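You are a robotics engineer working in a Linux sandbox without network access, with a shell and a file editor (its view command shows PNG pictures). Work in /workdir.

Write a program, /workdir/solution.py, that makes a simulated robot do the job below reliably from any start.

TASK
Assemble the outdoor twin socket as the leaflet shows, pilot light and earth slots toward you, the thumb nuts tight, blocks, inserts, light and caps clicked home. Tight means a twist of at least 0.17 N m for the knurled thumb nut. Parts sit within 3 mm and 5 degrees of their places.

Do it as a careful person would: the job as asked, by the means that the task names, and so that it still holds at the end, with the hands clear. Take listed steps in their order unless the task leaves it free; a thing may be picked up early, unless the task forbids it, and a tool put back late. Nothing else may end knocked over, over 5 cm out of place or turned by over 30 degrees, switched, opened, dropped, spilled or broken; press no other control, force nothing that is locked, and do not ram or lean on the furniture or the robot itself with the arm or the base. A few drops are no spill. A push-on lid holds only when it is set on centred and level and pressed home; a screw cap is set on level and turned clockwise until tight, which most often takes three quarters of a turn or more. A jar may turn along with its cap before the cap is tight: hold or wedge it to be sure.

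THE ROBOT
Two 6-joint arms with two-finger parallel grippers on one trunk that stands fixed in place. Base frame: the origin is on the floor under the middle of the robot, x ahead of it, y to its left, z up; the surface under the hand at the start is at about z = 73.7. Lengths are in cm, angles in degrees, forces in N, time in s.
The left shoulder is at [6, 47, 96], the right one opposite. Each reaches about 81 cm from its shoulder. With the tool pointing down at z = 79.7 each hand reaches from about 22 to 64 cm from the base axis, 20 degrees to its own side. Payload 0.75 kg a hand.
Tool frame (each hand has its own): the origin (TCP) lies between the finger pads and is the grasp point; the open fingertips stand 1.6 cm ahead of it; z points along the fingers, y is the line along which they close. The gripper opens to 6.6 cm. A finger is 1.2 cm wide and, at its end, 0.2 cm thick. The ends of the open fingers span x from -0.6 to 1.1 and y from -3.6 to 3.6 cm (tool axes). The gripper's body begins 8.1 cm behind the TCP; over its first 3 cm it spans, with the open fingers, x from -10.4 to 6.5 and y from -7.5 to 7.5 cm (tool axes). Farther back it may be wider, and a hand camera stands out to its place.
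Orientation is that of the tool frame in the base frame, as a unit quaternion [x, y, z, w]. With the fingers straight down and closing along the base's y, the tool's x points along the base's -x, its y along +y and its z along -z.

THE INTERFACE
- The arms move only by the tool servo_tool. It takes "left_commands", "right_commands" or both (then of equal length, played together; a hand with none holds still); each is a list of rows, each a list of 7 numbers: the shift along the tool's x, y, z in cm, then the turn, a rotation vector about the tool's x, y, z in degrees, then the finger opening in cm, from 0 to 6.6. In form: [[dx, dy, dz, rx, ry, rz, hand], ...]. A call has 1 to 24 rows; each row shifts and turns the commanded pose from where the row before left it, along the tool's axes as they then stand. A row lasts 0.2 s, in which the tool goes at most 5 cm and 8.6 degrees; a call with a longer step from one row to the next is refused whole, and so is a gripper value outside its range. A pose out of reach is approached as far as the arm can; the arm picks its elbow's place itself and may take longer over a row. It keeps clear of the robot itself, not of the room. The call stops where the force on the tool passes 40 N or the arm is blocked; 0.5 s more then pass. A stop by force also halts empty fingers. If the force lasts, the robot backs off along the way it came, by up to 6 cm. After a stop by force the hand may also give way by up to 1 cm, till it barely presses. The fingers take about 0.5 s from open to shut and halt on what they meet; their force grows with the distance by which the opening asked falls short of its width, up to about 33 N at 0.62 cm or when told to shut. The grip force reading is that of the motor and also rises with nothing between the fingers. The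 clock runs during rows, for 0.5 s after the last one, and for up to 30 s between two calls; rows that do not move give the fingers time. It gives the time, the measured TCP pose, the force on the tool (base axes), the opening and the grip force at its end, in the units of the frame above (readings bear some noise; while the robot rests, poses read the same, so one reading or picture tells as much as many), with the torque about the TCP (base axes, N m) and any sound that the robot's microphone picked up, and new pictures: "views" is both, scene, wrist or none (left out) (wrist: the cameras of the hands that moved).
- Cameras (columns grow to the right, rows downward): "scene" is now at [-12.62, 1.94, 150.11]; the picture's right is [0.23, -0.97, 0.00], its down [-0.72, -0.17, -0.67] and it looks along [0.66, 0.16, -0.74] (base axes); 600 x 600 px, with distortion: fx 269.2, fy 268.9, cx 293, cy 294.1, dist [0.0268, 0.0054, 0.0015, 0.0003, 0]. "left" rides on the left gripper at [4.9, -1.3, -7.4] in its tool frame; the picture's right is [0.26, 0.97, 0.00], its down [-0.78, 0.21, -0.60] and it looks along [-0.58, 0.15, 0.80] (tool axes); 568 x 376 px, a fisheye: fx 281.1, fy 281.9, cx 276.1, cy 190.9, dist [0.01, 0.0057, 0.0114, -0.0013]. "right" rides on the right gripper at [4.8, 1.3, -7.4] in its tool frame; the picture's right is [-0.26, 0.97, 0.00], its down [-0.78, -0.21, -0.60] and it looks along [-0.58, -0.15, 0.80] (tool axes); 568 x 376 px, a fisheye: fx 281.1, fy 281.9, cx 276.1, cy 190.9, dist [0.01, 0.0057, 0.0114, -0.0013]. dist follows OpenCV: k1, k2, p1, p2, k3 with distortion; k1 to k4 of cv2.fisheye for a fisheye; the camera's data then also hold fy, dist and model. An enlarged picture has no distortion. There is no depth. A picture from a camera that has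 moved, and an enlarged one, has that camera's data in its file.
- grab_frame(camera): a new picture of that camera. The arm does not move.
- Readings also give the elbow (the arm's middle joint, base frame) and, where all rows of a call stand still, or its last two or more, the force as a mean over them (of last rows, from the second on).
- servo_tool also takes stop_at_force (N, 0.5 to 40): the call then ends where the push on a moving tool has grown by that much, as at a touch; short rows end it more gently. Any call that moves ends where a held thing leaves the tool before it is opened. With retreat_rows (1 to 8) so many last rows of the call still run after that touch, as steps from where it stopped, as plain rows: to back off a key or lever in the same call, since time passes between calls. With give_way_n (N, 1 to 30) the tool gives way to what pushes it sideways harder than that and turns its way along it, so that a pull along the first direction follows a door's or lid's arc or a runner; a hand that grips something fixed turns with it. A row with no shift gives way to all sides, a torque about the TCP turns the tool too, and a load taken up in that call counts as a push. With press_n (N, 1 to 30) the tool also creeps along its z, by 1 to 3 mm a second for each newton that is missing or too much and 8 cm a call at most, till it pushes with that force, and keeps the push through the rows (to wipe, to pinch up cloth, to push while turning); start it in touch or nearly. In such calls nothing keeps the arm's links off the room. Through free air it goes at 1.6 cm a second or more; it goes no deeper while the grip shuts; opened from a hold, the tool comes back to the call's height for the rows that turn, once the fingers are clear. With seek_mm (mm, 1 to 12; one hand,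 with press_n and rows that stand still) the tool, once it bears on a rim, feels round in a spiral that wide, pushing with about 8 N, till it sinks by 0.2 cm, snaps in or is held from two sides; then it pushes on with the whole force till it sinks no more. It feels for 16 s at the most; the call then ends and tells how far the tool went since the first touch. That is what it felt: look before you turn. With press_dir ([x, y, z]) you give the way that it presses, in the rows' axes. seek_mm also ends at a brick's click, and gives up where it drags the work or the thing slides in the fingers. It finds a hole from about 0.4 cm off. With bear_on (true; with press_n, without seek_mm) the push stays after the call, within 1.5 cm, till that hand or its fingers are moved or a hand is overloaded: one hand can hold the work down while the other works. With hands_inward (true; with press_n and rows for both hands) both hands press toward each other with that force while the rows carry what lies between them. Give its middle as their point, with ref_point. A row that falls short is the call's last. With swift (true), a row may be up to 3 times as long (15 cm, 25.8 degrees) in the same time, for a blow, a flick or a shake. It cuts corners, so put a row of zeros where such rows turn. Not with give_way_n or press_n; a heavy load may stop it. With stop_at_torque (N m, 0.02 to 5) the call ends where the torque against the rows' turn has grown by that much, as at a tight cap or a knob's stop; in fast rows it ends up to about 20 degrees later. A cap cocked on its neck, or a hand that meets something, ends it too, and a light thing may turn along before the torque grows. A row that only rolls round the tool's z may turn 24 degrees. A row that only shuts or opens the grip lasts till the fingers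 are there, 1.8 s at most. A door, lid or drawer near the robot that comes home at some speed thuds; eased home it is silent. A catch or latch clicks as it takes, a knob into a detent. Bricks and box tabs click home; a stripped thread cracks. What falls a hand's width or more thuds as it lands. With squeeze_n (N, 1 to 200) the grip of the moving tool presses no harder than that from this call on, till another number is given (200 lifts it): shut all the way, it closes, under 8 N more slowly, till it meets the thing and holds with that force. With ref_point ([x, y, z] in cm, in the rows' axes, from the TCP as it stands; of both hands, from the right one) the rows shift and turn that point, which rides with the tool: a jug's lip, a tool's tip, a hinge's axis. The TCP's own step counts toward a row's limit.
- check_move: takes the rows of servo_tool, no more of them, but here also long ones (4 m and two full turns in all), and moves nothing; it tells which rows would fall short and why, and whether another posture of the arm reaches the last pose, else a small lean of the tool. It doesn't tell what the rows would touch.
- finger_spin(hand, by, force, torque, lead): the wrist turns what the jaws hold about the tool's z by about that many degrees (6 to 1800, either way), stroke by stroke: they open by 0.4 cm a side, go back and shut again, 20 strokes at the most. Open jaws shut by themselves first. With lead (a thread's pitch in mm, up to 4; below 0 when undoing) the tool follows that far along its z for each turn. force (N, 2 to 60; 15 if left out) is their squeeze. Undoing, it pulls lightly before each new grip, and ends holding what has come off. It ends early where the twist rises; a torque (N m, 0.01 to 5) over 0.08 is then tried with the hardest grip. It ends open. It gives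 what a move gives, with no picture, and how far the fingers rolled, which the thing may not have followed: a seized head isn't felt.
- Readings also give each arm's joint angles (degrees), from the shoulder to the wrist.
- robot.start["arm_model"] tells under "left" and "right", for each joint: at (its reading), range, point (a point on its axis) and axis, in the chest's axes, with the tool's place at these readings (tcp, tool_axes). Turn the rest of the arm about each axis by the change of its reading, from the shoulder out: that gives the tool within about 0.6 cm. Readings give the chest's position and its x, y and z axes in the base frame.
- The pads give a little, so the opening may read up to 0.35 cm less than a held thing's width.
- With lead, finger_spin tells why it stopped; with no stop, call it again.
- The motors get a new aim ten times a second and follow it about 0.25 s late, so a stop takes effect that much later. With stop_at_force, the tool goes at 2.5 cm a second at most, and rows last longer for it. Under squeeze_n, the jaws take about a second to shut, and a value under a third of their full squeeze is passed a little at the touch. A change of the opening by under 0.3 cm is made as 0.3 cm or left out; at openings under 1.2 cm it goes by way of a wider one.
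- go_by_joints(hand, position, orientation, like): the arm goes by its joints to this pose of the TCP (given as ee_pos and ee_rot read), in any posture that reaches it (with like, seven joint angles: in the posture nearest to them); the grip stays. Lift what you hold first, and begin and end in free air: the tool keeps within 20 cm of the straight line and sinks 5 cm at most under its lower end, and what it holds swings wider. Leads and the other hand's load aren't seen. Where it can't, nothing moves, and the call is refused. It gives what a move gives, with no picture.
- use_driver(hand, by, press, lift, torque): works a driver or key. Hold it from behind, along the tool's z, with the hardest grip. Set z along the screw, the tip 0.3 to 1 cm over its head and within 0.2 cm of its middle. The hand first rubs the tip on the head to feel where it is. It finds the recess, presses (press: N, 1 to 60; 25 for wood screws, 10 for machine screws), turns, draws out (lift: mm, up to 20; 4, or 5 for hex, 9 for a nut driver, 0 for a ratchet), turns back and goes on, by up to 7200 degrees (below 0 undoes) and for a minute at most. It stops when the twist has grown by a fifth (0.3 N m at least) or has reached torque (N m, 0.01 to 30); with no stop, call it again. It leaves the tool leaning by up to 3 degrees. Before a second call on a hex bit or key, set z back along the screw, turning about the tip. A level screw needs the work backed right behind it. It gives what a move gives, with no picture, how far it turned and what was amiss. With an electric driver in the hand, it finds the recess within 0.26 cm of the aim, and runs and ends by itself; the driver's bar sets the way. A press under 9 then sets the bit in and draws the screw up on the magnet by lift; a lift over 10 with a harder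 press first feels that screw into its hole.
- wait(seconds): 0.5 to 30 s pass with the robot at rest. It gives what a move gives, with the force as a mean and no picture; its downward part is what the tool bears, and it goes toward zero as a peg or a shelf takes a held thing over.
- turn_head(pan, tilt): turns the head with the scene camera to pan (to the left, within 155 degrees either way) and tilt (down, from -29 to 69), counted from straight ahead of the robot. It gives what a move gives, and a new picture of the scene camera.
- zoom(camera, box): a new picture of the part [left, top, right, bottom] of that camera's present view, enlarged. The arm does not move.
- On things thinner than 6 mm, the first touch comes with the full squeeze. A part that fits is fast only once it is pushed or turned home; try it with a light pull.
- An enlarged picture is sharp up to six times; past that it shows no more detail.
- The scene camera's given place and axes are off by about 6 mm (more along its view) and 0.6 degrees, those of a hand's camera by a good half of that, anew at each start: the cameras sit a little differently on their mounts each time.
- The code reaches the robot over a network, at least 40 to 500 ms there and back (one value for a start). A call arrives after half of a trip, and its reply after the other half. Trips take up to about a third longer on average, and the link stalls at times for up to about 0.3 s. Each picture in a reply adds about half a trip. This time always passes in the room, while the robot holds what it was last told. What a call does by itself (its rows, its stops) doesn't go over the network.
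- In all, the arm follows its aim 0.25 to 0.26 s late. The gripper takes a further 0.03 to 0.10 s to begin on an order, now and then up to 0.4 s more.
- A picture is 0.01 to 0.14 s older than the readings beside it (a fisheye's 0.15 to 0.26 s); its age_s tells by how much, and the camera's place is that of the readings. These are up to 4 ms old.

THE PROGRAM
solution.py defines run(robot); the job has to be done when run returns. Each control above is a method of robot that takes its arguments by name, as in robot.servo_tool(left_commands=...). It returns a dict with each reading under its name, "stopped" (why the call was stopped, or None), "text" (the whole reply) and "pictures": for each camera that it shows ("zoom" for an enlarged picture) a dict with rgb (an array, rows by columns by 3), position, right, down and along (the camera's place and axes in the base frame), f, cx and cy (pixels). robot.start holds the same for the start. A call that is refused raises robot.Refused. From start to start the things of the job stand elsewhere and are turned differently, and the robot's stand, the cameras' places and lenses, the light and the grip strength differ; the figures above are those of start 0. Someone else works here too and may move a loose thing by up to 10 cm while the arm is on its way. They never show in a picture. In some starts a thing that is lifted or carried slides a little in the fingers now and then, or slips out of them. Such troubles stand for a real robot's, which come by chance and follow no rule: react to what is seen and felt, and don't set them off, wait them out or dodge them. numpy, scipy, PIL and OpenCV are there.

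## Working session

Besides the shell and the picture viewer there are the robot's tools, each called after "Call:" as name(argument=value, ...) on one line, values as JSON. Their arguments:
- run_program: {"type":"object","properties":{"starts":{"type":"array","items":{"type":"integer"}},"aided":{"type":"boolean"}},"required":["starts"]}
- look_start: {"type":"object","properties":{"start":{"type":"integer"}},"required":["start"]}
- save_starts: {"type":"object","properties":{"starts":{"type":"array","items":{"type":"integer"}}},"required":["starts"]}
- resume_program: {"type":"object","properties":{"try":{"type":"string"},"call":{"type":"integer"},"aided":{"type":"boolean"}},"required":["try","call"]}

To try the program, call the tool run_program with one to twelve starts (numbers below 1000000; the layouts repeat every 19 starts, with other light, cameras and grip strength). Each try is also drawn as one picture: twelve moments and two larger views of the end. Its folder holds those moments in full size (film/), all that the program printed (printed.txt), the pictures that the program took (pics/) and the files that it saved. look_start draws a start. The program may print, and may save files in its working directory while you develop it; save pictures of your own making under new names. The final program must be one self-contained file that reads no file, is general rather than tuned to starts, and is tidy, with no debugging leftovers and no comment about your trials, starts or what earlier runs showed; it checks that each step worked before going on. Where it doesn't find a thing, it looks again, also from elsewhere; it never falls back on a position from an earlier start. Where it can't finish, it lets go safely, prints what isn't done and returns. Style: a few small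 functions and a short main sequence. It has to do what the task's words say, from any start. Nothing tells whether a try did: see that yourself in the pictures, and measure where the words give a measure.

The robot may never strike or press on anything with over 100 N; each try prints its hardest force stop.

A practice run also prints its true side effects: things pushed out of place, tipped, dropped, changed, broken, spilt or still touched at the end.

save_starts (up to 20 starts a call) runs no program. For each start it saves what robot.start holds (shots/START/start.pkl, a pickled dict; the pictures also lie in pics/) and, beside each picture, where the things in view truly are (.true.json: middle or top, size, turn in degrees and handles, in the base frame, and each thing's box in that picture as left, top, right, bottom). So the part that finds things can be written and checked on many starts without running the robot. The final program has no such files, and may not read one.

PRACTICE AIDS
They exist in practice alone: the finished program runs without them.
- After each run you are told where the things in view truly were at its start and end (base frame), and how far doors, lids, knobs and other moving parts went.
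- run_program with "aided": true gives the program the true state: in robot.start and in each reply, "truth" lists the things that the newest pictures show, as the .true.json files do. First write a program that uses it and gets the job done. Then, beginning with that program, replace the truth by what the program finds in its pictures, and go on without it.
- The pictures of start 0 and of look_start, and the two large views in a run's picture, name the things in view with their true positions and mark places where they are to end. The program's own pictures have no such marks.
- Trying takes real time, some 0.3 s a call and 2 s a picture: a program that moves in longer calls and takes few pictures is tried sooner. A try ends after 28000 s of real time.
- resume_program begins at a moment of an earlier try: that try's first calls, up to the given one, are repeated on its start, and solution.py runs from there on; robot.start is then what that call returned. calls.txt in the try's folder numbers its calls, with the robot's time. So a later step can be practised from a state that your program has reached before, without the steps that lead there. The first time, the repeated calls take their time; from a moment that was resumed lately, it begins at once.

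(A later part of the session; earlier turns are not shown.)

```bash
cd /workdir && cat src/d_models.py src/e_find.py
```

```text
# ---------------------------------------------------------------- the kit, in the frame of the box

BOX_TOP, STUD_TOP, FLOOR, TABLE = 5.8, 7.53, .41, -1.
PLATE, BOSS_TOP, FLANGE, COLLAR = .6, 1.9, 2.46, 1.14
STUDS = [(a * 4.1, b * 7.6) for a, b in ((-1, 1), (1, -1), (1, 1), (-1, -1))]
SEATS = {'red': 4.4, 'blue': 0., 'green': -4.4}
BOSSES, LIGHT_HOLE, STAND = [(0, -3), (0, 3)], (-3.6, 0), (-6, -29)
MAT = np.array([(-19.3, -35.8), (13.2, 35.8)])
TIP = np.array([.32, 0, 1.6])
DOWN = turn(Y, 180)


def box_shape():
    s = Shape(.45)
    s.brick((-5, 5), (-8.5, 8.5), (0, FLOOR))
    for a in SIGNS:
        s.brick((a * 5, a * 4.69), (-8.5, 8.5), (FLOOR, BOX_TOP))
        s.brick((-1.24, 1.24), (a * 8.5, a * 8.19), (FLOOR, 3.))
        for b in SIGNS:
            s.brick((a * 1.24, a * 4.69), (b * 8.5, b * 8.19), (FLOOR, BOX_TOP))
            s.brick((a * 3.19, a * 4.69), (b * 6.69, b * 8.19), (FLOOR, BOX_TOP))
    s.fuse()
    s.edges = s.edges[s.edges[:, 2] > np.where(abs(s.edges[:, 0]) < 1.3, 2.9, BOX_TOP - .01)]
    for stud in STUDS:
        s.drum(.235, BOX_TOP, STUD_TOP, stud)
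    for y in SEATS.values():
        s.loop(rect(1.155, 1.66, 1.12, (0, y)))
        s.loop(rect(.745, 1.24, FLOOR + .02, (0, y)))
        s.circle(.79, FLOOR + .02, (2.295, y))
        for a in SIGNS:
            s.brick((a * 1.155, a * .95), (y - 1.66, y + 1.66), (FLOOR, 1.12), False)
            s.brick((-1.155, 1.155), (y + a * 1.66, y + a * 1.45), (FLOOR, 1.12), False)
    return s


def jig_shape():
    """The box with the mat, the stops, the rails and the light's stand."""
    s = Shape(.7).add(BOX)
    s.brick(*MAT.T, (TABLE, 0), False)
    s.loop(rect(*np.ptp(MAT, axis=0) / 2, 0, MAT.mean(0)))
    s.brick(STAND[0] + 1.5 * np.array(SIGNS), STAND[1] + 1.5 * np.array(SIGNS), (0, 1.2))
    for a in SIGNS:
        s.brick((-16.45, 11.5), (24 + a * 5.3, 24 + a * 6.3), (0, 1.12))
        s.brick((-2.5, 2.5), (a * 8.6, a * 9.8), (0, 1.13))
        for b in SIGNS:
            s.brick((a * 5.08, a * 6.3), (b * 5.4, b * 8.2), (0, 1.13))
    return s


def back_shape():
    """The corner behind the rails, which the hands keep out of."""
    s = Shape(1)
    s.brick((15.5, 45), (13, 60), (TABLE, 10), False)
    return s


def leaflet_shape():
    s = Shape(1)
    s.hull(rect(8, 22.3, 0, (7.4, 0)), rect(.5, 22.3, 26.5, (15, 0)))
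    return s


def block_shape():
    s = Shape(.15)
    s.brick((-.8, .8), (-1.3, 1.3), (.1, 2.37))
    s.hull(rect(.7, 1.2), rect(.8, 1.3, .1))
    s.loop(rect(.8, 1.3, 2.04))
    for y in (-.835, 0, .835):
        s.circle(.35, 2.4, (0, y))
        for a, radius in itertools.product(SIGNS, (.177, .254)):
            s.circle(radius, 0, pose=shift(a * .8, y, 1.3) @ turn(Y, 90))
    return s


def grommet_shape():
    s = Shape(.15)
    for a in SIGNS:
        s.brick((a * .185, a * .55), (-1.6, 1.6), (0, 3.08))
    s.brick((-.185, .185), (-1.2, 1.2), (.3, 3.08))
    s.fuse()
    return s


def gasket_shape():
    s = Shape(.35)
    for a in SIGNS:
        s.brick((a * 5, a * 4.3), (-6.7, 6.7), (0, .4))
        s.brick((-3.2, 3.2), (a * 8.5, a * 7.8), (0, .4))
        for b in SIGNS:
            s.brick((a * 5, a * 3.2), (b * 8.5, b * 6.7), (0, .4))
    s.fuse()
    for stud in STUDS:
        s.circle(.293, .4, stud)
    return s


def panel_shape():
    s = Shape(.3)
    s.brick((-5, 5), (-8.5, 8.5), (0, PLATE))
    for stud in STUDS:
        s.circle(.3, PLATE, stud)
    for boss in BOSSES:
        s.drum(2.43, PLATE, BOSS_TOP, boss)
        s.loop(rect(1.39, 1.7, BOSS_TOP, boss))
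    for radius in (1.045, .81):
        s.circle(radius, PLATE + .02, LIGHT_HOLE)
    return s


def nut_shape():
    s = Shape(.13)
    s.drum(1.06, .4, 1.28)
    s.drum(.6, 0, .4)
    s.circle(.28, 1.3)
    s.circle(.28, 0)
    return s


def insert_shape():
    s = Shape(.2)
    s.drum(2.3, FLANGE, 3.38)
    s.brick((-1.4, 1.4), (-1.6, 1.6), (.16, FLANGE))
    s.hull(rect(1.24, 1.44), rect(1.4, 1.6, .16))
    s.step = .1
    s.loop(rect(.375, .105, 3.38, (-.57, 0)))
    for a in SIGNS:
        s.loop(carry(shift(.57, a * .7, 3.38) @ turn(Z, -30 * a), rect(.385, .105)))
        for y in (-.86, 0, .86):
            s.circle(.22, 0, pose=shift(a * 1.4, y, .82) @ turn(Y, 90))
    return s


def light_shape():
    s = Shape(.1)
    s.drum(.495, .12, COLLAR)
    s.drum(.8, COLLAR, 1.6)
    s.drum(.735, 1.6, 2.2)
    s.hull(ring(.395), ring(.495, .12))
    s.hull(ring(.735, 2.2), ring(.54, 2.45), ring(.1, 2.58))
    return s


def cap_shape():
    s = Shape(.3)
    s.drum(2.83, 0, 2.45)
    s.hull(ring(2.83, 2.45), ring(2.745, 2.55))
    for radius, z in ((2.745, 2.55), (2.83, 1.53), (2.83, 2.19)):
        s.circle(radius, z)
    return s


def finger_section(opening, depth):
    """Corners of both fingers, this far behind their ends."""
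    xs, ys = (.82 + .198 * depth, -.175 - .356 * depth), (.098 * depth, .17 + .443 * min(depth, 5.8))
    return np.array([[(xs[i], a * (opening / 2 + ys[k]), TIP[2] - depth) for i, k in ((0, 0), (1, 0), (1, 1), (0, 1))]
                     for a in SIGNS])


@functools.cache
def fingers_shape(opening):
    s = Shape(.15)
    for a, end, middle, root in zip(SIGNS, *(finger_section(opening, depth) for depth in (0, 4.9, 7.5))):
        s.hull(end, middle)
        s.hull(middle, root)
        s.brick((-2.6, 3.), (a * (opening / 2 + .55), a * (opening / 2 + 2.75)), (-5.8, -4.5), False)
        s.loop(end)
        for k in range(3):
            s.line(end[k - 1], middle[k - 1])
    return s


@functools.cache
def hand_points(opening):
    """Points on the fingers and on the body of the hand."""
    sections = np.concatenate([finger_section(opening, depth) for depth in (0, .5, 1, 1.6, 2.3, 3, 3.8, 4.6, 5.4, 6.2, 7)])
    fingers = np.concatenate([sections, (sections[:, :2] + sections[:, :1:-1]) / 2, sections[:, 2:].mean(1, keepdims=True)], 1)
    body = [*itertools.product((-2.3, 0, 2.3), np.linspace(-7.5, 7.5, 9), [-7.5]),
            *itertools.product([2.7], opening / 2 * np.array(SIGNS) + 1.6 * np.array(SIGNS), [-5.3]),
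            *itertools.product((4.5, 6.3), (-2.2, 0, 2.2), (-7, -9.5)),
            *itertools.product((-5, -8, -10.8), (-2.6, 0, 2.6), (-8.7, -13)),
            *ring(4, -13, n=8), *ring(4, -17, n=8), *ring(4.5, -22, n=8)]
    return fingers.reshape(-1, 3), np.array(body)


class Kind:
    """A sort of part: how it looks, how it can lie and where it can be pinched.

    A pinch is a frame whose y is the closing line, with the part's width along it."""

    def __init__(self, name, shape, colour, rests, pinches, folds, swing=180, painted_above=-1):
        self.name, self.shape, self.colour = name, shape, colour
        self.twins = turn(Z, np.arange(folds) * 360 / folds)
        self.points = np.r_[np.vstack(shape.corners), shape.edges[::3, :3]]
        self.painted = self.points[self.points[:, 2] > painted_above]
        self.middle = (self.points.min(0) + self.points.max(0)) / 2
        self.radius, self.height = norm(self.points - self.middle, axis=1).max(), self.points[:, 2].max()
        self.attitudes = np.concatenate([turn(Z, np.arange(0, 360 / (1 if tilt % 180 else folds), 15)) @ turn(axis, tilt)
                                         for axis, tilt in [(Y, 0)] + rests])
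        self.stops = self.attitudes[abs(self.attitudes[:, 2, 1]) < .1]
        swings = (turn(Y, np.arange(-swing, swing + 1, 6 if len(pinches) > 9 else 3))[:, None] @ turn(Z, [0, 180]) @ DOWN @ shift(-TIP)).reshape(-1, 4, 4)
        self.grasps = np.concatenate([frame @ swings for frame, _ in pinches])
        self.widths = np.repeat([width for _, width in pinches], len(swings))


def across(z, *widths, centre=(0, 0)):
    """Pinches at height z, evenly spread round the part's axis."""
    return [(shift(*centre, z) @ turn(Z, 180 * k / len(widths)), width) for k, width in enumerate(widths)]


BOX = box_shape()
JIG, LEAFLET, BACK = jig_shape(), leaflet_shape(), back_shape()
ANY_FACE = [(Y, 90), (X, 90), (Y, 180)]
# A colour is a hue, its tolerance, the least and the greatest saturation, and the share of the part that has it.
BLOCKS = {name: Kind(f'{name} block', block_shape(), (hue, 17, .35, 1, .65), ANY_FACE, across(1.35, 2.6, 1.6), 2)
          for name, hue in (('red', 350), ('blue', 203), ('green', 158))}
GROMMET = Kind('grommet', grommet_shape(), (0, 360, 0, .3, .7), ANY_FACE, across(2., 3.2, 1.1), 2)
GASKET = Kind('gasket', gasket_shape(), (15, 15, .4, 1, .001), [],
              [(shift(x, y, -.1) @ turn(Z, 90 * (abs(x) > 4)), .7) for a in SIGNS for x, y in ((a * 4.65, 0), (0, a * 8.15))], 2, 42)
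PANEL = Kind('panel', panel_shape(), (236, 14, .4, 1, .4), [],
             across(1., 2.7) + [pinch for boss in BOSSES for pinch in across(1.1, *[4.9] * 8, centre=boss)[2:6]], 1, 27)
NUT = Kind('nut', nut_shape(), (43, 17, .35, 1, .6), [(Y, 90), (Y, 180)], across(.65, *[2.2] * 12), 24)
INSERT = Kind('insert', insert_shape(), (50, 40, 0, .45, .6), [(Y, 68), (Y, -68), (X, 73), (X, -73), (Y, 180)],
              across(2.6, *[4.6] * 12), 1)
LIGHT = Kind('light', light_shape(), (0, 16, .45, 1, .5), [(Y, 90)], across(1.5, *[1.6] * 12), 24, painted_above=1.59)
CAP = Kind('cap', cap_shape(), (0, 360, 0, .3, .7), [(Y, 90), (Y, 180)], across(1.3, *[5.7] * 12), 24)


# ---------------------------------------------------------------- finding loose parts

RESTING, PROPPED = (.3, .3, .12, .5, .5, 6), (.3, .3, .3, 10, 10, 6)


def ground(points):
    on_mat = ((points[..., :2] > MAT[0] - .2) & (points[..., :2] < MAT[1] + .2)).all(-1)
    return np.where(on_mat, 0., TABLE)


def middle_of(kind, pose):
    return carry(pose, [kind.middle])[..., 0, :]


def laid(kind, attitude, place):
    """Pose(s) of a part in this attitude with its middle over a place and its lowest point level with it."""
    pose = attitude.copy()
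    pose[..., :3, 3] += place - middle_of(kind, pose)
    pose[..., 2, 3] += place[2] - carry(pose, kind.points)[..., 2].min(-1)
    return pose


def leeway(kind, pose, sigmas):
    """Covariance for a part that may be off by these deviations about its middle, along the axes of the jig."""
    return doubt(sigmas, inv(pose) @ shift(middle_of(kind, pose)))


def colour_probes(view, kind, pose):
    """Pixels that should have the part's colour (weights above zero) and pixels that should not."""
    rim = view.project(carry(pose, kind.painted))
    rim = rim[np.argmax(rim @ ring(1, n=12)[:, :2].T, 0)]
    rim = np.r_[rim, (rim + np.roll(rim, 1, 0)) / 2][::2]
    pixels = np.concatenate([rim.mean(0) + share * (rim - rim.mean(0)) for share in (.45, .8, 1.4)])
    return pixels, np.repeat([.5, .5, -1. * (kind.colour[2] > 0)], len(rim)) / len(rim) / kind.colour[4]


def weigh(view, kind, fit):
    """The fit, scored by how much of the picture speaks for it."""
    pixels, weights = colour_probes(view, kind, fit.pose)
    columns, rows = np.clip(pixels, 0, view.size - 1).astype(int).T
    tinted = np.clip(view.likeness(kind.colour)[rows, columns] @ weights, 0, 1)
    return fit._replace(match=fit.match * tinted, score=(fit.score * tinted - .2) * np.sqrt(fit.count / len(kind.shape.edges)))


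def seat_fit(view, kind, guess, level=ground):
    """Fits a loose part near the guess, lying flat unless the picture shows it propped up."""
    eye, middle = view.pose[:3, 3], middle_of(kind, guess)
    flat = guess
    for _ in range(2):
        height = middle_of(kind, laid(kind, guess, level(middle_of(kind, flat)) * Z))[2]
        flat = shift((eye - middle) * (height - middle[2]) / (eye - middle)[2]) @ guess
    resting, propped = (weigh(view, kind, view.locate(kind.shape, flat, leeway(kind, flat, sigmas), 300))
                        for sigmas in (RESTING, PROPPED))
    return propped._replace(score=propped.score - .05) if propped.score - .05 > resting.score else resting


def rough_matches(view, kind, place, radius):
    """Slides the outline of each way that the part can lie over the picture; gives the best scores and poses."""
    scale = 22 / kind.radius
    centre, n = place + kind.middle[2] * Z, int(radius * scale)
    top = view.from_above(centre, radius + 2 * kind.radius, scale)
    tint = top.likeness(kind.colour)
    if tint.sum() < 100:
        return []
    grid = (np.indices((48, 48))[::-1].reshape(2, -1).T + .5) * top.size / 48
    shown = cv2.resize(view.shows(top.on_plane(grid, centre[2] + .5)).reshape(48, 48).astype(np.float32), top.size)
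    shown = cv2.erode(shown, np.ones((3, 3)))
    edges, found = (top.edge_map(3) / np.float32(255) - .25) * shown, []
    window = lambda image, u, v: image[v - n:v + n:2, u - n:u + n:2]
    whole = lambda pixels: np.clip(pixels + .5, n, top.size - n).astype(int)
    for pose in laid(kind, kind.attitudes, place):
        points, along, _ = top.visible(kind.shape, pose)
        pick = np.linspace(0, len(points) - 1, 60).astype(int)
        pixels, normals, _ = top.trace(pose, points[pick], along[pick])
        score = np.mean([window(edges[k], *at) for k, at in zip(direction_bins(normals), whole(pixels))], 0)
        probes, weights = colour_probes(top, kind, pose)
        tinted = np.tensordot(weights, [window(tint, *at) for at in whole(probes)], 1)
        score *= np.sqrt(len(points) / len(kind.shape.edges)) * tinted.clip(0, 1)
        for _ in range(3):
            v, u = np.unravel_index(score.argmax(), score.shape)
            found.append((score[v, u], shift((n - 2 * u) / scale, (2 * v - n) / scale, 0) @ pose))
            score[max(v - 8, 0):v + 9, max(u - 8, 0):u + 9] = 0
    return found


def same_place(kind, a, b):
    return norm(middle_of(kind, a) - middle_of(kind, b)) < kind.radius


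def same_attitude(kind, a, b, within):
    return norm(untwist(inv(a) @ b @ kind.twins)[:, 3:], axis=1).min() < within


def spot(kind, sights, places, ways, level=ground):
    """Fits at the likeliest places within these (view, place, radius), in several ways at each; the best first."""
    rough = [(score, pose, view) for view, place, radius in sights for score, pose in rough_matches(view, kind, place, radius)]
    groups = []
    for score, pose, view in sorted(rough, key=lambda match: -match[0]):
        group = next((g for g in groups if same_place(kind, pose, g[0][1])), None)
        if group is None and len(groups) < places and score > .05:
            groups.append([(view, pose)])
        elif group and len(group) < ways and not any(same_attitude(kind, pose, other, 25) for _, other in group):
            group.append((view, pose))
    return sorted((seat_fit(view, kind, pose, level) for group in groups for view, pose in group), key=lambda fit: -fit.score)


def find_leaflet(view):
    """Pose of the leaflet: its foot and sides are a step from dark to bright."""
    poses = twist([(x, y, TABLE, 0, 0, yaw) for x in np.arange(14, 30, .4) for y in range(-22, 4) for yaw in range(-14, 15)])
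    bright, step = view.tone.mean(2), 0
    for a in SIGNS:
        foot = [(.15 * a, y, .4 * a) for y in range(-20, 21, 2)]
        sides = [(.58 * z, b * (21 - .7 * a), z) for b in SIGNS for z in range(1, 7)]
        u, v = np.moveaxis(np.clip(view.project(carry(poses, foot + sides)), 0, view.size - 1).astype(int), -1, 0)
        step = step + a * bright[v, u] * (1 if a > 0 else 1.15)
    return poses[step.clip(-10, 30).sum(1).argmax()]
```

```bash
cd /workdir && cat src/f_arm.py src/g_plan.py
```

```text
# ---------------------------------------------------------------- cameras and arms

FRICTION = np.array([.28, .72, .40, .12, .10, .35])      # degrees by which a sliding joint trails its command
STIFFNESS = np.array([43., 265, 227, 10.4, 37, 10.4]) * 1.745      # N cm per degree
OPEN = 6.6


class Setback(Exception):
    """A step did not come off; the part is looked for and taken anew."""


def picture_pose(picture):
    pose = shift(picture['position'])
    pose[:3, :3] = Rotation.from_matrix(np.array([picture[k] for k in ('right', 'down', 'along')]).T).as_matrix()
    return pose


def enlarge(robot, camera, point, radius):
    """Enlarged picture of a ball round a point that is given in the camera's frame."""
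    lens = robot.start['pictures'][camera]
    off_axis = np.radians(angle(point, Z))
    middle = unit(point[:2]) * (off_axis if lens['model'] == 'fisheye' else np.tan(off_axis)) * lens['f']
    size = np.array(lens['rgb'].shape[1::-1])
    half = np.clip(lens['f'] * np.arctan(radius / norm(point)), size[0] / 12, min(size[1] / 2 - 1, lens['f'] * .7))
    middle = np.clip(middle + [lens['cx'], lens['cy']], half, size - half)
    return robot.zoom(camera=camera, box=[int(v) for v in (*(middle - half), *(middle + half))])['pictures']['zoom']


class Arm:
    """One arm, commanded in joint angles and calibrated against the jig."""

    def __init__(self, robot, side):
        self.robot, self.side, self.opening = robot, side, OPEN
        self.signs = np.array([-1, 1, 1, -1, 1, -1]) if side == 'left' else np.ones(6)
        self.read(robot.start)
        self.command, self.friction = self.joints.copy(), FRICTION.copy()
        self.given_mount = self.mount = inv(forward(side, self.joints)[0]) @ picture_pose(robot.start['pictures'][side])
        self.first_base = self.base = np.eye(4)
        self.sightings, self.errors, self.offsets = [], np.zeros(18), np.zeros(6)
        self.prior = self.cov = np.diag(np.array([1.5, 1.5, 1.5, .1, .1, 1, 1.5, 1, 1, 3, 3, 3, .4, .4, .6, .4, .4, .4]) ** 2)
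        self.rest = joints_for(side, shift(SHOULDER[side] * [1, 1.35, 1] + [19, 0, 10]) @ DOWN)

    def read(self, reply):
        get = lambda name: np.array(reply[f'{self.side}_{name}'], float)
        joints = np.delete(get('joint angles'), 2) * self.signs
        pose, slope = forward(self.side, joints)
        miss = (get('ee_pos') - pose[:3, 3]) @ pose[:3, :3]
        self.joints = joints + slope[:3].T @ np.linalg.solve(slope[:3] @ slope[:3].T + .04 * np.eye(3), miss)
        self.width, self.reply = float(get('width')), reply
        self.force, self.torque = get('force'), get('ft_torque')

    def pose_at(self, joints):
        return self.base @ forward(self.side, joints + self.offsets)[0]

    @property
    def pose(self):
        return self.pose_at(self.joints)

    def joints_at(self, pose):
        return joints_for(self.side, inv(self.base) @ pose) - self.offsets

    def camera_at(self, joints):
        """The camera's pose and its twist for each unit of the calibration; with no joints, in the tool's frame."""
        if joints is None:
            return self.mount, np.c_[np.zeros((6, 12)), adjoint(self.mount)]
        tool, slope = forward(self.side, joints + self.offsets)
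        tool = self.base @ tool
        return tool @ self.mount, np.c_[np.eye(6), adjoint(tool) @ slope, adjoint(tool @ self.mount)]

    def learn(self, view, fit, joints):
        """Takes in a sighting of the jig or the fingers, and fits base, joint zeros and camera mount anew."""
        noise = inv(fit.info + 1e-3 * np.eye(6)) + doubt([.02] * 3 + [.05] * 3, inv(fit.pose) @ view.pose)
        self.sightings.append((joints, inv(view.pose) @ fit.pose, inv(noise)))
        del self.sightings[14:-6]
        for _ in range(2):
            info, pull = inv(self.prior), -inv(self.prior) @ self.errors
            for joints, seen, weight in self.sightings:
                camera, slope = self.camera_at(joints)
                miss = untwist(camera @ seen)
                weight = weight / (1 + miss @ weight @ miss / 30) ** .5
                info, pull = info + slope.T @ weight @ slope, pull - slope.T @ weight @ miss
            self.cov = inv(info)
            self.errors += self.cov @ pull
            self.base, self.offsets = twist(self.errors[:6]) @ self.first_base, self.errors[6:12].copy()
            self.mount = self.given_mount @ twist(self.errors[12:])

    def look(self, point, radius):
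        picture = enlarge(self.robot, self.side, carry(inv(self.pose @ self.mount), [point])[0], radius)
        joints = joints_for(self.side, picture_pose(picture) @ inv(self.given_mount))
        pose, slope = self.camera_at(joints)
        view = View(picture, pose, [(fingers_shape(round(self.width, 1)), pose @ inv(self.mount), .12)])
        view.joints, view.cov = joints, slope @ self.cov @ slope.T
        return view

    def play(self, commands, pace=1., **options):
        """Sends these joint commands as rows, with more rows between them where they lie far apart."""
        rows, pose = [], forward(self.side, self.command)[0]
        for goal in commands:
            steps = 2
            while steps > 1:
                speed = forward(self.side, self.command)[1] @ (goal - self.command)
                steps = np.ceil(max(norm(speed[:3]) / 5, norm(speed[3:]) / 15, abs(goal - self.command).max() / 15) / pace + 1e-9)
                self.command = self.command + (goal - self.command) / steps
                last, pose = pose, forward(self.side, self.command)[0]
                rows.append([*map(float, untwist(inv(last) @ pose).round(6)), float(self.opening)])
        for k in range(0, len(rows), 24):
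            self.read(self.robot.servo_tool(**{f'{self.side}_commands': rows[k:k + 24], 'swift': pace > .55, **options}))
            if self.reply['stopped']:
                self.command = self.joints.copy()
                raise Setback(self.reply['stopped'])

    def lead(self, path):
        """Commands that pull the joints along this path against their friction."""
        last, ahead, commands = self.joints, np.clip(self.command - self.joints, -self.friction, self.friction), []
        for joints in path:
            moves = abs(joints - last) > .04
            ahead, last = np.where(moves, np.sign(joints - last) * self.friction, ahead), np.where(moves, joints, last)
            commands.append(last + ahead)
        return commands

    def move(self, path, pace=1., trust=1.):
        """Follows a path of joint angles through free air; where the arm comes to rest corrects the next move."""
        commands = self.lead(path)
        self.play(commands + commands[-1:], pace)
        self.command = self.command + trust * (self.joints - path[-1])

    def line_to(self, pose):
        start = self.pose
        way = untwist(inv(start) @ pose)
        return self.joints_at(start @ twist(np.linspace(0 * way, way, 2 + int(norm(way[:3]) / 1.5))[1:]))

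    def slide(self, pose, pace=.4, trust=1.):
        self.move(self.line_to(pose), pace, trust)

    def feel_friction(self):
        """Rocks all joints to and fro to see by how much each trails."""
        middle, ends = self.command, []
        for side in (1, -1, 1, -1):
            self.play([middle + 2 * side] * 3, .3)
            ends.append(side * self.joints)
        self.friction = np.clip(2 - np.mean(ends, 0), .3 * FRICTION, 2 * FRICTION)
        self.command = self.joints - self.friction

    def grip(self, opening):
        self.opening = min(opening, OPEN)
        self.play([self.command] * 3, .5)


# ---------------------------------------------------------------- planning

class Relief:
    """Heights of all that stands on the bench, widened by several margins."""
    CELL, CORNER, CELLS = .15, np.array([-40, -70]), np.array([560, 930])

    def __init__(self, things):
        heights = np.full(self.CELLS, TABLE, np.float32)
        for shape, pose in things:
            for corners, planes in zip(shape.corners, shape.solids):
                cells, planes = self.cells(carry(pose, corners)), planes @ inv(pose)
                patch = tuple(slice(c.min(), c.max() + 1) for c in cells)
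                outside = (np.moveaxis(np.mgrid[patch], 0, -1) * self.CELL + self.CORNER) @ planes[:, :2].T + planes[:, 3]
                up = planes[:, 2] > .02
                top = (-outside[..., up] / planes[up, 2]).min(-1)
                inside = (outside + top[..., None] * planes[:, 2]).max(-1) < .03
                heights[patch] = np.maximum(heights[patch], np.where(inside, top, TABLE))
        self.maps = [heights]
        for size in (3, 5, 7, 11, 15):
            self.maps.append(cv2.dilate(self.maps[-1], cv2.getStructuringElement(cv2.MORPH_ELLIPSE, (size, size))))

    def cells(self, points):
        return tuple(np.moveaxis(np.clip((points[..., :2] - self.CORNER) / self.CELL + .5, 0, self.CELLS - 1).astype(int), -1, 0))

    def room(self, points, margins):
        """For each margin, the least height of these points over what lies under and beside them."""
        cells = self.cells(points)
        return np.stack([(points[..., 2] - self.maps[k][cells]).min(-1) for k in margins], -1)

    def crowding(self, tools, opening):
        """The cost of having the hand at these poses: infinite where it would touch something."""
        fingers, body = hand_points(round(min(opening, OPEN), 1))
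        cost = (self.room(carry(tools, body), (2, 3, 4)) < (.5, .8, 1.3)) @ (99, 3., 1.)
        free = cost < 99
        cost[free] += (self.room(carry(tools[free], fingers), (1, 2, 3)) < (.05, .12, .12)) @ (99, 2.5, .8)
        return np.where(cost < 99, cost, np.inf)


def strain(joints):
    """The cost of postures: infinite out of range, and rising toward the ends of it."""
    _, shoulder, elbow, forearm, pitch, roll = np.moveaxis(joints, -1, 0)
    spare = np.stack([66 - shoulder, 1.5 * (elbow - 40), 100 - abs(forearm), pitch - 15, 118 - pitch, 166 - abs(roll)], -1)
    return np.where(spare.min(-1) > 0, ((15 - spare).clip(0) ** 2).sum(-1) / 90 + (forearm / 45) ** 2 + (roll / 200) ** 2, np.inf)


def hold_costs(arm, relief, tools, widths):
    """The cost of closing or opening the fingers at each of these tool poses."""
    cost = np.full(tools.shape[:-2], np.inf)
    fair = (tools[..., 2, 2] < -.45) & (abs(tools[..., 2, 1]) < .42)
    poses = tools[fair]
    cost[fair] = (strain(arm.joints_at(poses)) + 3 * (1 + poses[:, 2, 2]) + 4 * abs(poses[:, 2, 1])
                  + 1.5 * (1 + poses[:, 2, :3] @ arm.mount[:3, 2]))
    for width in np.unique(widths):
        some = np.isfinite(cost) & (widths == width)
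        cost[some] += relief.crowding(tools[some], width + PLAY)
    return cost


PLAY = 1.


def free_places(relief, kind):
    """A few bare places on the mat, where a part can be put down to be taken anew."""
    space = cv2.distanceTransform((abs(relief.maps[0]) < .1).astype(np.uint8), cv2.DIST_L2, 5) * relief.CELL
    grid = np.array([(x, y, 0.) for x in range(-16, 4) for y in range(-32, 14)])
    worth = np.minimum(space[relief.cells(grid)] - kind.radius, 3.) - .02 * norm(grid - (-13, -3, 0), axis=1)
    places = []
    while len(places) < 4 and worth.max() > .5:
        places.append(grid[worth.argmax()])
        worth[norm(grid - places[-1], axis=1) < 8] = 0
    return places


def plan_moves(arms, relief, part, goals, grasp_costs):
    """The cheapest way to one of the goals, with stops on the mat where no single grasp will do.

    Gives the first arm and grasp, all poses where it may put the part (goals first) and the cost left from each."""
    kind = part.kind
    poses, left = goals, np.zeros(len(goals))
    takes = [hold_costs(arm, relief, part.pose @ kind.grasps, kind.widths) + part.shunned for arm in arms]
    costs = [hold_costs(arm, relief, goals[:, None] @ kind.grasps, kind.widths) + grasp_costs for arm in arms]
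    onward = lambda: [(cost + left[:, None]).min(0) for cost in costs]
    if np.min(np.add(takes, onward())) > np.min(takes) + np.min(costs) + REGRASP and kind.radius < 5:
        stops = np.concatenate([laid(kind, kind.stops, place) for place in free_places(relief, kind)])
        poses, left = np.r_[goals, stops], np.r_[left, np.full(len(stops), np.inf)]
        costs = [np.r_[cost, hold_costs(arm, relief, stops[:, None] @ kind.grasps, kind.widths)] for arm, cost in zip(arms, costs)]
        for _ in range(3):
            left = np.minimum(left, REGRASP + np.min([(cost + rest).min(1) for cost, rest in zip(costs, onward())], 0))
    total = np.add(takes, onward())
    if not np.isfinite(total.min()):
        raise Setback('no way to take it to its place')
    which, grasp = np.unravel_index(total.argmin(), total.shape)
    log('plan', arms[which].side, 'cost %.1f take %.1f' % (total.min(), takes[which][grasp]), 'w', kind.widths[grasp], 'tilt %d' % angle(-Z, (part.pose @ kind.grasps[grasp])[:3, 2]), arms[which].joints_at(part.pose @ kind.grasps[grasp]).round())  # DEV
    return arms[which], grasp, poses, left


REGRASP = 2.5


def viewpoints(arm, relief, point, distance):
    """Tool poses that show this point to the hand's camera, their costs and the directions of view."""
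    bearing = np.degrees(np.arctan2(*(point - carry(arm.base, [SHOULDER[arm.side]])[0])[1::-1]))
    side, tilt, roll = np.mgrid[-60:61:30, -15:56:10, -150:151:30].reshape(3, -1)
    gaze = arm.mount[:3, :3] @ unit(np.array([0, -.15, 1]))
    tools = (shift(point) @ turn(Z, bearing + side) @ turn(Y, -tilt) @ turn(Z, roll - side) @ DOWN
             @ shift(-arm.mount[:3, 3] - distance * gaze))
    directions = tools[:, :3, :3] @ gaze
    clear = relief.room(carry(tools, np.vstack(hand_points(OPEN))), [4])[:, 0] > 2
    hidden = relief.room(point - directions[:, None] * np.arange(2, 12)[:, None], [3])[:, 0] < 0
    return tools, np.where(clear, strain(arm.joints_at(tools)), np.inf) + 30 * (directions[:, 2] + .84) ** 2 + 3 * hidden, directions


def travel(arm, relief, joints, load=np.zeros((0, 3))):
    """Goes to these joint angles, with the shoulder raised as far as the things on the way need."""
    points = np.vstack([*hand_points(round(arm.width, 1)), load])
    path = np.linspace(arm.joints, joints, 3 + int((abs(joints - arm.joints) / (3.5, 4, 5, 8, 8, 12)).max()))
    poses = np.array([arm.pose_at(q) for q in path])
    room = relief.room(carry(poses, points), [5])[:, 0]
    lift = (2.5 - room).clip(0)
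    if norm(carry(poses, points) - carry(poses[0], points), axis=2).max() < 1.5:
        lift *= 0
    lift = np.maximum(lift, np.maximum(np.r_[lift[1:], 0], np.r_[0, lift[:-1]]))
    lift = np.minimum(np.maximum.accumulate(lift), np.maximum.accumulate(lift[::-1])[::-1])
    poses[:, 2, 3] += lift
    raised = arm.joints_at(poses)
    raised[:, 2] = np.maximum(raised[:, 2], 40)
    arm.move([*raised, joints])
```

```bash
cd /workdir && cat src/h_bench.py src/i_act.py dev/hooks.py dev/e7.py
```

```text
# ---------------------------------------------------------------- the bench

KIT = {**dict.fromkeys(BLOCKS.values(), 1), NUT: 4, CAP: 2, INSERT: 2, LIGHT: 1, GROMMET: 2}


class Part:
    def __init__(self, kind, pose):
        self.kind, self.pose, self.fitted = kind, pose, False
        self.shunned = np.zeros(len(kind.grasps))

    @property
    def middle(self):
        return middle_of(self.kind, self.pose)


class Bench:
    """The robot and what it knows of the things before it."""

    def __init__(self, robot):
        self.robot, self.parts = robot, []
        self.arms = [Arm(robot, side) for side in ('left', 'right')]
        for arm in self.arms:
            arm.move([arm.rest])
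        self.head = picture_pose(robot.turn_head(pan=0, tilt=52)['pictures']['scene'])
        self.find_jig()

    def head_view(self, point, radius):
        picture = enlarge(self.robot, 'scene', carry(inv(self.head) @ self.jig, [point])[0], radius)
        return View(picture, inv(self.jig) @ picture_pose(picture))

    def find_jig(self):
        """Tries the box at each large blue patch, and then fits the whole jig and the leaflet."""
        self.jig = shift(48, 0, 75)
        view = self.head_view((0, 0, 0), 52)
        _, _, sizes, middles = cv2.connectedComponentsWithStats(view.likeness(PANEL.colour).astype(np.uint8))
        guesses = view.on_plane(middles[np.argsort(-sizes[:, 4])[1:5]], 3) - 3 * Z
        fits = [self.head_view(at + 3 * Z, 16).locate(BOX, shift(at), doubt([1.5, 1.5, 1.5, .6, .6, 7]), 4000) for at in guesses]
        box = max(fits, key=lambda fit: fit.score)
        self.jig = self.jig @ view.locate(JIG, box.pose, 9 * inv(box.info) + doubt([.1] * 6)).pose
        self.leaflet = find_leaflet(self.head_view((20, -10, 0), 36))
        level = shift(self.jig[:3, 3]) @ turn(Z, untwist(self.jig)[5])
        for arm in self.arms:
            arm.first_base = arm.base = inv(level)
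        view = self.head_view((-2, 24, 0), 20)
        for kind, x in ((PANEL, 5), (GASKET, -10)):
            self.parts.append(Part(kind, view.locate(kind.shape, shift(x, 24, 1.2), doubt([1, 1, .1, .2, .2, 4])).pose))
        log('jig', untwist(self.jig), box.match, 'leaflet', untwist(self.leaflet))  # DEV

    def things(self, but=None):
        return [*((p.kind.shape, p.pose) for p in self.parts if p is not but),
                (JIG, np.eye(4)), (BACK, np.eye(4)), (LEAFLET, self.leaflet)]

    def relief(self, but=None):
        return Relief(self.things(but))

    def explained(self, view, but=None):
        for thing in self.things(but):
            view.explain(*thing)
        return view

    def level(self, point):
        """Height of what a part at this place would lie on."""
        if abs(point[1] - 24) < 6 and -16 < point[0] < 11:
            return 1.2
        return ground(point)

    def missing(self, kind):
        return KIT[kind] - sum(part.kind is kind for part in self.parts)

    def collect(self, views, places, radius):
        """Adds the missing parts that these views show round these places."""
        sights = [(min(views, key=lambda v: abs(v.project([at]) / v.size - .5).max()), at, radius) for at in np.array(places, float)]
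        for kind in filter(self.missing, KIT):
            for fit in spot(kind, sights, self.missing(kind) + 2, 3):
                part = Part(kind, fit.pose)
                apart = all(shape.distance(carry(inv(pose), [part.middle]))[0] > .3 for shape, pose in self.things())
                if self.missing(kind) and apart and fit.score > (.15 if kind.colour[2] else .28):
                    self.parts.append(part)
                    log('found', kind.name, part.middle, 'tilt %d score %.2f' % (angle(fit.pose[:3, 2], Z), fit.score))  # DEV
                    for view in views:
                        view.explain(kind.shape, fit.pose)

    def survey(self):
        """Looks for the missing parts from the head."""
        self.use(None)
        views = [self.explained(self.head_view((x, y, 0), 19)) for x in (-9, 11) for y in (-34, -12, 10)]
        self.collect(views, [(x, y, 0) for x in (-14, 0, 14) for y in range(-41, 20, 14)], 7.5)

    def use(self, arm):
        """Sends the other arm out of the way."""
        for other in self.arms:
            if other is not arm and abs(other.joints - other.rest).max() > 8:
                travel(other, self.relief(), other.rest)

    def sight_box(self, arm, view, but=None):
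        """Calibrates the arm on the box and what is fitted to it, if this view shows them well."""
        shape = Shape(BOX.step).add(BOX)
        for part in self.parts:
            if part.fitted and part is not but:
                shape.add(part.kind.shape, part.pose)
        fit = view.locate(shape, np.eye(4), view.cov + doubt([.08] * 3 + [.2] * 3, view.pose))
        snap('box', view, [(shape, fit.pose)], fit.match, untwist(fit.pose))  # DEV
        if fit.match > .3 and fit.count > 40:
            arm.learn(view, fit, view.joints)
            view.pose = inv(fit.pose) @ view.pose
            view.covers = [(shape, inv(fit.pose) @ pose, grow) for shape, pose, grow in view.covers]

    def calibrate(self, arm):
        """Shows the box and its own fingers to the hand's camera, in postures as unlike as can be."""
        self.use(arm)
        relief = self.relief()
        tools, costs, _ = viewpoints(arm, relief, 6 * Z, 20)
        postures = arm.joints_at(tools[costs < costs.min() + 3])
        chosen = [postures[postures[:, 5].argmin()]]
        for _ in range(5):
            chosen.append(postures[norm((postures[:, None] - chosen) * (0, 0, 0, 1, 1, .4), axis=2).min(1).argmax()])
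        for k, joints in enumerate(sorted(chosen, key=lambda q: q[5])):
            arm.opening = OPEN if k % 2 else 3.
            travel(arm, relief, joints)
            arm.grip(arm.opening)
            view = arm.look(3 * Z, 14)
            fingers, tool = fingers_shape(round(arm.width, 2)), view.covers.pop()[1]
            fit = view.locate(fingers, tool, doubt([.05] * 6) + adjoint(arm.mount) @ arm.cov[12:, 12:] @ adjoint(arm.mount).T)
            snap('fingers', view, [(fingers, fit.pose)], fit.match, untwist(inv(tool) @ fit.pose))  # DEV
            arm.learn(view, fit, None)
            view.covers.append((fingers, fit.pose, .12))
            self.sight_box(arm, view)
        arm.feel_friction()
        log('calibrated', arm.side, arm.errors, 'friction', arm.friction)  # DEV

    def examine(self, part):
        """Looks at a part from close by, from several sides if it is unclear how it lies."""
        relief, ways, seen_from = self.relief(), [], []
        options = [(arm, *viewpoints(arm, relief, part.middle, 12 + part.kind.radius * 1.5)) for arm in self.arms]
        arm, tools, costs, directions = min(options, key=lambda o: np.sort(o[2])[:80].clip(0, 9).mean())
        self.use(arm)
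        for _ in range(3):
            repeat = sum(8 * (directions @ d - .75).clip(0) * 4 for d in seen_from)
            best = np.argmin(costs + repeat + abs(arm.joints_at(tools) - arm.joints).max(1) / 200)
            seen_from.append(directions[best])
            arm.opening = OPEN
            travel(arm, relief, arm.joints_at(tools[best]))
            view = self.explained(arm.look(part.middle, part.kind.radius + 3.5), part)
            if ways:
                fits = [seat_fit(view, part.kind, way.pose) for way in ways]
                ways = [fit._replace(score=fit.score + way.score) for fit, way in zip(fits, ways)]
            else:
                ways = spot(part.kind, [(view, part.middle * (1, 1, 0) + ground(part.middle) * Z, 2.)], 1, 7)
            ways.sort(key=lambda way: -way.score)
            ways = [way for k, way in enumerate(ways) if not any(same_attitude(part.kind, way.pose, w.pose, 20) for w in ways[:k])]
            snap('examine', view, [(part.kind.shape, w.pose) for w in ways[:1]], part.kind.name, np.array([(w.score, w.match) for w in ways[:3]]).ravel())  # DEV
            if not ways or ways[0].match < .35:
                return False
            part.pose = ways[0].pose
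            if len(ways) == 1 or ways[0].score > ways[1].score + .05:
                break
        return True


# ---------------------------------------------------------------- handling

def above(tool, height):
    """The tool drawn back upward, in the plane of its fingers."""
    return shift(height * unit(Z - tool[2, 1] * tool[:3, 1])) @ tool


def settle(arm, tool, point, within, tries=4):
    """Brings the tool to a pose until this point of it is near enough to its place."""
    for k in range(tries):
        miss = (carry(arm.pose, [point]) - carry(tool, [point]))[0]
        log('      settle', miss, arm.joints - arm.joints_at(tool))  # DEV
        if norm(miss / within) < 1:
            break
        arm.slide(tool, trust=1. if norm(miss) > 1 else .6)


class Hold:
    """A part in a hand."""

    def __init__(self, bench, arm, part, grasp):
        self.bench, self.arm, self.part = bench, arm, part
        kind, self.width = part.kind, part.kind.widths[grasp]
        bench.use(arm)
        arm.opening = min(self.width + PLAY, OPEN)
        travel(arm, bench.relief(), arm.joints_at(above(part.pose @ kind.grasps[grasp], 3.5)))
        view = bench.explained(arm.look(part.middle, kind.radius + 3), part)
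        fit = seat_fit(view, kind, part.pose, bench.level)
        snap('pick', view, [(kind.shape, fit.pose)], fit.match, untwist(inv(part.pose) @ fit.pose))  # DEV
        if fit.match < .35:
            raise Setback('it is not where it was')
        part.pose, tool = fit.pose, fit.pose @ kind.grasps[grasp]
        settle(arm, above(tool, 1.6), TIP, (.25, .25, .5))
        settle(arm, tool, TIP, (.2, .2, .15))
        off = untwist(shift(-TIP) @ inv(tool) @ arm.pose @ shift(TIP)) * (1, 0, 1, 0, 1, 0)
        self.grasp = kind.grasps[grasp] @ shift(TIP) @ twist(off) @ shift(-TIP)
        arm.grip(0)
        log('gripped', arm.width, 'of', self.width, 'force', arm.reply[arm.side + '_grip_force'], 'off', off)  # DEV
        arm.slide(above(tool, 2.5))
        self.check()

    def check(self, at_box=False):
        """Makes sure that the part is in the fingers, and sees how it sits there."""
        arm, kind = self.arm, self.part.kind
        if abs(arm.width - self.width + .1) > .5:
            raise Setback('it is not in the fingers')
        self.part.pose = arm.pose @ inv(self.grasp)
        view = arm.look(self.part.middle, max(kind.radius + 2, 6.5 * at_box))
        tool = view.covers[0][1]
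        fit = view.locate(kind.shape, tool @ inv(self.grasp), doubt((.15, .05, .15, 1.5, 4, 1.5), self.grasp @ shift(TIP)), 600)
        snap('held', view, [(kind.shape, fit.pose)], fit.match, untwist(shift(-TIP) @ inv(tool) @ fit.pose @ self.grasp @ shift(TIP)), 'w', arm.width)  # DEV
        if fit.match < .3:
            raise Setback('it has slipped')
        self.grasp = inv(fit.pose) @ tool
        if at_box:
            view.covers.append((kind.shape, fit.pose, .1))
            self.bench.sight_box(arm, view)
        self.part.pose = arm.pose @ inv(self.grasp)

    def carry_over(self, pose):
        load = carry(inv(self.grasp), self.part.kind.points)
        travel(self.arm, self.bench.relief(self.part), self.arm.joints_at(pose @ self.grasp), load)

    def miss(self, goal):
        return (self.arm.pose @ inv(self.grasp) - goal)[:3, 3]

    def let_go(self):
        arm = self.arm
        self.part.pose = arm.pose @ inv(self.grasp)
        arm.play([arm.joints], .3)
        arm.grip(self.width + PLAY)
        arm.slide(above(arm.pose, 3.5))

    def put_down(self, pose):
        self.carry_over(shift(2 * Z) @ pose)
        self.check()
        self.arm.slide(shift(.7 * Z) @ pose @ self.grasp)
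        self.arm.slide(shift(-.2 * Z) @ pose @ self.grasp, .2, trust=0)
        log('put', self.miss(pose))  # DEV
        self.let_go()

    def lead_in(self, goal, entry):
        """Lowers the part into its place, aiming anew each time that it lands on the rim."""
        arm, foot = self.arm, lambda: inv(self.grasp)[:3, 3]
        at = lambda height: shift(height * Z) @ goal @ self.grasp
        self.carry_over(shift((entry + 2) * Z) @ goal)
        for k in range(6):
            if k % 2 == 0:
                self.check(at_box=True)
            settle(arm, at(entry + .4), foot(), (.1, .1, .2), 6)
            arm.slide(at(entry - .6), .1, trust=0)
            log('poke', k, self.miss(goal) - entry * Z, arm.force)  # DEV
            self.check(at_box=True); log('seen', self.miss(goal) - entry * Z)  # DEV
            if self.miss(goal)[2] < entry - .3:
                arm.slide(at(-.3), .15, trust=0)
                log('down', self.miss(goal), arm.force)  # DEV
                return
            arm.slide(at(entry + 1.))
        raise Setback('it does not go in')


def bear_down(arm, point, newtons):
    """Commands that make this point of the tool push straight down with that force."""
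    slope = (adjoint(shift(-point)) @ forward(arm.side, arm.joints + arm.offsets)[1])[:3]
    torques = np.degrees(-newtons * arm.pose[2, :3] @ slope)
    return arm.joints + torques / STIFFNESS + arm.friction * np.clip(torques / 50, -1, 1)


# ================================================================ development only
import pickle, time, copy, traceback
np.set_printoptions(precision=2, suppress=True, linewidth=220)
class Counted:
    def __init__(s, robot): s.r, s.n, s.t, s.start, s.Refused = robot, 0, 0., robot.start, robot.Refused
    def __getattr__(s, name):
        def call(**k):
            s.n += 1
            r = getattr(s.r, name)(**k); s.t = r.get('time', s.t)
            extra = [l for l in r['text'].split('\n') if l.strip() and not l.startswith(('time', 'left_', 'right_', 'chest', 'head pan'))]
            if extra and name not in ('zoom', 'turn_head'): log('  >>', ' | '.join(extra)[:300])
            return r
        return call
DEV = dict(robot=None, snaps=0, file=None)
def log(*a):
    r = DEV['robot']
    if DEV['file'] is None: DEV['file'] = open('log.txt', 'w') if r else __import__('sys').stdout
    print('[%d %.0f]' % (r.n, r.t) if r else '', *['%.2f' % x if isinstance(x, float) else x for x in a], file=DEV['file'], flush=True)
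def snap(name, view, items, *text):
    DEV['snaps'] += 1; n = '%03d_%s' % (DEV['snaps'], name); log('   #' + n, *text); os.makedirs('snaps', exist_ok=True)
    im = (255 * (view.rgb[..., ::-1] / 255.) ** .7).astype('u1').copy()
    for k, (s, p) in enumerate(items):
        for u in view.project(carry(p, view.visible(s, p)[0])):
            cv2.circle(im, tuple(int(x) for x in u * 16), 13, [(0, 255, 0), (255, 0, 255), (0, 255, 255)][k % 3], -1, cv2.LINE_AA, 4)
    cv2.imwrite('snaps/%s.jpg' % n, im, [cv2.IMWRITE_JPEG_QUALITY, 88])
    with open('snaps/%s.pkl' % n, 'wb') as f:
        Saver(f).dump(dict(jpg=cv2.imencode('.jpg', view.rgb[..., ::-1], [cv2.IMWRITE_JPEG_QUALITY, 97, cv2.IMWRITE_JPEG_SAMPLING_FACTOR, cv2.IMWRITE_JPEG_SAMPLING_FACTOR_444])[1], f=view.f, cx=view.centre[0] + .5, cy=view.centre[1] + .5, pose=view.pose, covers=view.covers, items=items, explained=np.packbits(view.explained)))
def _named():
    kinds = [*BLOCKS.values(), GROMMET, GASKET, PANEL, NUT, INSERT, LIGHT, CAP]
    return {**{k.name: k for k in kinds}, **{k.name + '.shape': k.shape for k in kinds}, 'robot': DEV['robot'],
            **{k: globals()[k] for k in 'BOX JIG BACK LEAFLET Shape Arm Bench Part View Fit'.split()}}
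class Saver(pickle.Pickler):
    def persistent_id(s, o):
        if not hasattr(s, 'ids'): s.ids = {id(v): k for k, v in _named().items() if v is not None}
        return s.ids.get(id(o))
class Loader(pickle.Unpickler):
    def persistent_load(s, k): return _named()[k]
def checkpoint(bench, name):
    r = DEV['robot']; log('CHECKPOINT', name, 'cpu %.0f' % time.process_time()); os.makedirs('state', exist_ok=True)
    lens = {c: {**p, 'rgb': np.zeros(p['rgb'].shape[:2] + (0,))} for c, p in r.start['pictures'].items()}
    with open('state/%d.pkl' % r.n, 'wb') as f: Saver(f).dump((bench, lens, r.n, r.t))
def resumed(robot):
    """The state saved at the moment that this try resumes, if any."""
    DEV['robot'] = robot = Counted(robot)
    if robot.start['time'] < 1: return robot, None
    import glob
    best = None
    for fn in sorted(glob.glob('/workdir/runs/*/state/*.pkl'), reverse=True)[:600]:
        try: bench, lens, n, t = Loader(open(fn, 'rb')).load()
        except Exception: continue
        d = abs(t - robot.start['time']) / 30 + sum(norm(np.array(a.reply[a.side + '_joint angles']) - robot.start[a.side + '_joint angles']) for a in bench.arms)
        if best is None or d < best[0]: best = d, fn, bench, lens, n
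    robot.start = {**robot.start, 'pictures': best[3]}; robot.n = best[4]; log('RESUMED', best[:2])
    return robot, best[2]
def loadsnap(fn):
    d = Loader(open(fn, 'rb')).load(); d['rgb'] = cv2.imdecode(d['jpg'], 1)[..., ::-1].copy(); v = View(d, d['pose'], d['covers'])
    v.explained = np.unpackbits(d['explained']).reshape(v.explained.shape); return v, d['items']

def fit_one(bench, part, goal, entry, proud, press):
    kind = part.kind; goals = goal @ kind.twins
    for moves in range(4):
        if kind.radius < 5 and not bench.examine(part): raise Setback('gone')
        arm, grasp, poses, left = plan_moves(bench.arms, bench.relief(part), part, shift(proud * Z) @ goals, 0)
        hold = Hold(bench, arm, part, grasp)
        cost = hold_costs(arm, bench.relief(part), poses @ hold.grasp, np.array([hold.width])) + left
        best = cost.argmin(); log('place', best, len(goals), cost[best], untwist(poses[best]), arm.joints_at(poses[best] @ hold.grasp).round())
        if not np.isfinite(cost[best]):
            cost = hold_costs(arm, bench.relief(part), poses @ kind.grasps[grasp], np.array([hold.width])) + left; best = cost.argmin()
        if best >= len(goals):
            hold.put_down(poses[best]); continue
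        goal = goals[best]
        try: hold.lead_in(goal, entry)
        except Setback as e: log('SETBACK', e)
        for f in press:
            arm.play([bear_down(arm, inv(hold.grasp)[:3, 3], f)] * 3, .3); log('push', f, hold.miss(goal), arm.force, arm.width)
        arm.play([bear_down(arm, TIP, 2)] * 2, .3)
        hold.check(True); log('seen', hold.miss(goal))
        hold.let_go()
        view = arm.look(part.middle, max(8, kind.radius + 2)); view.covers.append((kind.shape, part.pose, .2)); bench.sight_box(arm, view); view.covers.pop(); view.covers += [(s, p, -.05) for s, p in bench.things(part)]
        fit = view.locate(kind.shape, part.pose, doubt([.1, .1, .2, 2, 2, 2])); snap('after', view, [(kind.shape, fit.pose)], fit.match, untwist(inv(goal) @ fit.pose))
        part.pose, part.fitted = fit.pose, True
        return
def run(robot):
    robot, bench = resumed(robot)
    if bench is None:
        bench = Bench(robot); bench.survey()
        for arm in bench.arms: bench.calibrate(arm)
        bench.step = 0
    jobs = [(BLOCKS[c], shift(0, y, FLOOR), .71, 0, (5, 10, 18, 26)) for c, y in SEATS.items()] + [(GROMMET, shift(0, a * 8.345, 2.7) @ turn(Z, 90), 3.1, 0, (4, 8, 15)) for a in SIGNS] + [(GASKET, shift(0, 0, 5.8), 1.73, 0, (3,)), (PANEL, shift(0, 0, 6.2), 1.33, 0, (3, 6))]
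    while bench.step < len(jobs):
        kind, *job = jobs[bench.step]; checkpoint(bench, kind.name)
        try:
            parts = [p for p in bench.parts if p.kind is kind and not p.fitted]
            if parts: fit_one(bench, min(parts, key=lambda p: norm(p.middle - job[0][:3, 3])), *job)
        except Setback as e:
            log('SETBACK', e)
            for arm in bench.arms: arm.grip(max(arm.opening, arm.width + 1))
        bench.step += 1
    checkpoint(bench, 'end'); bench.use(None)
```

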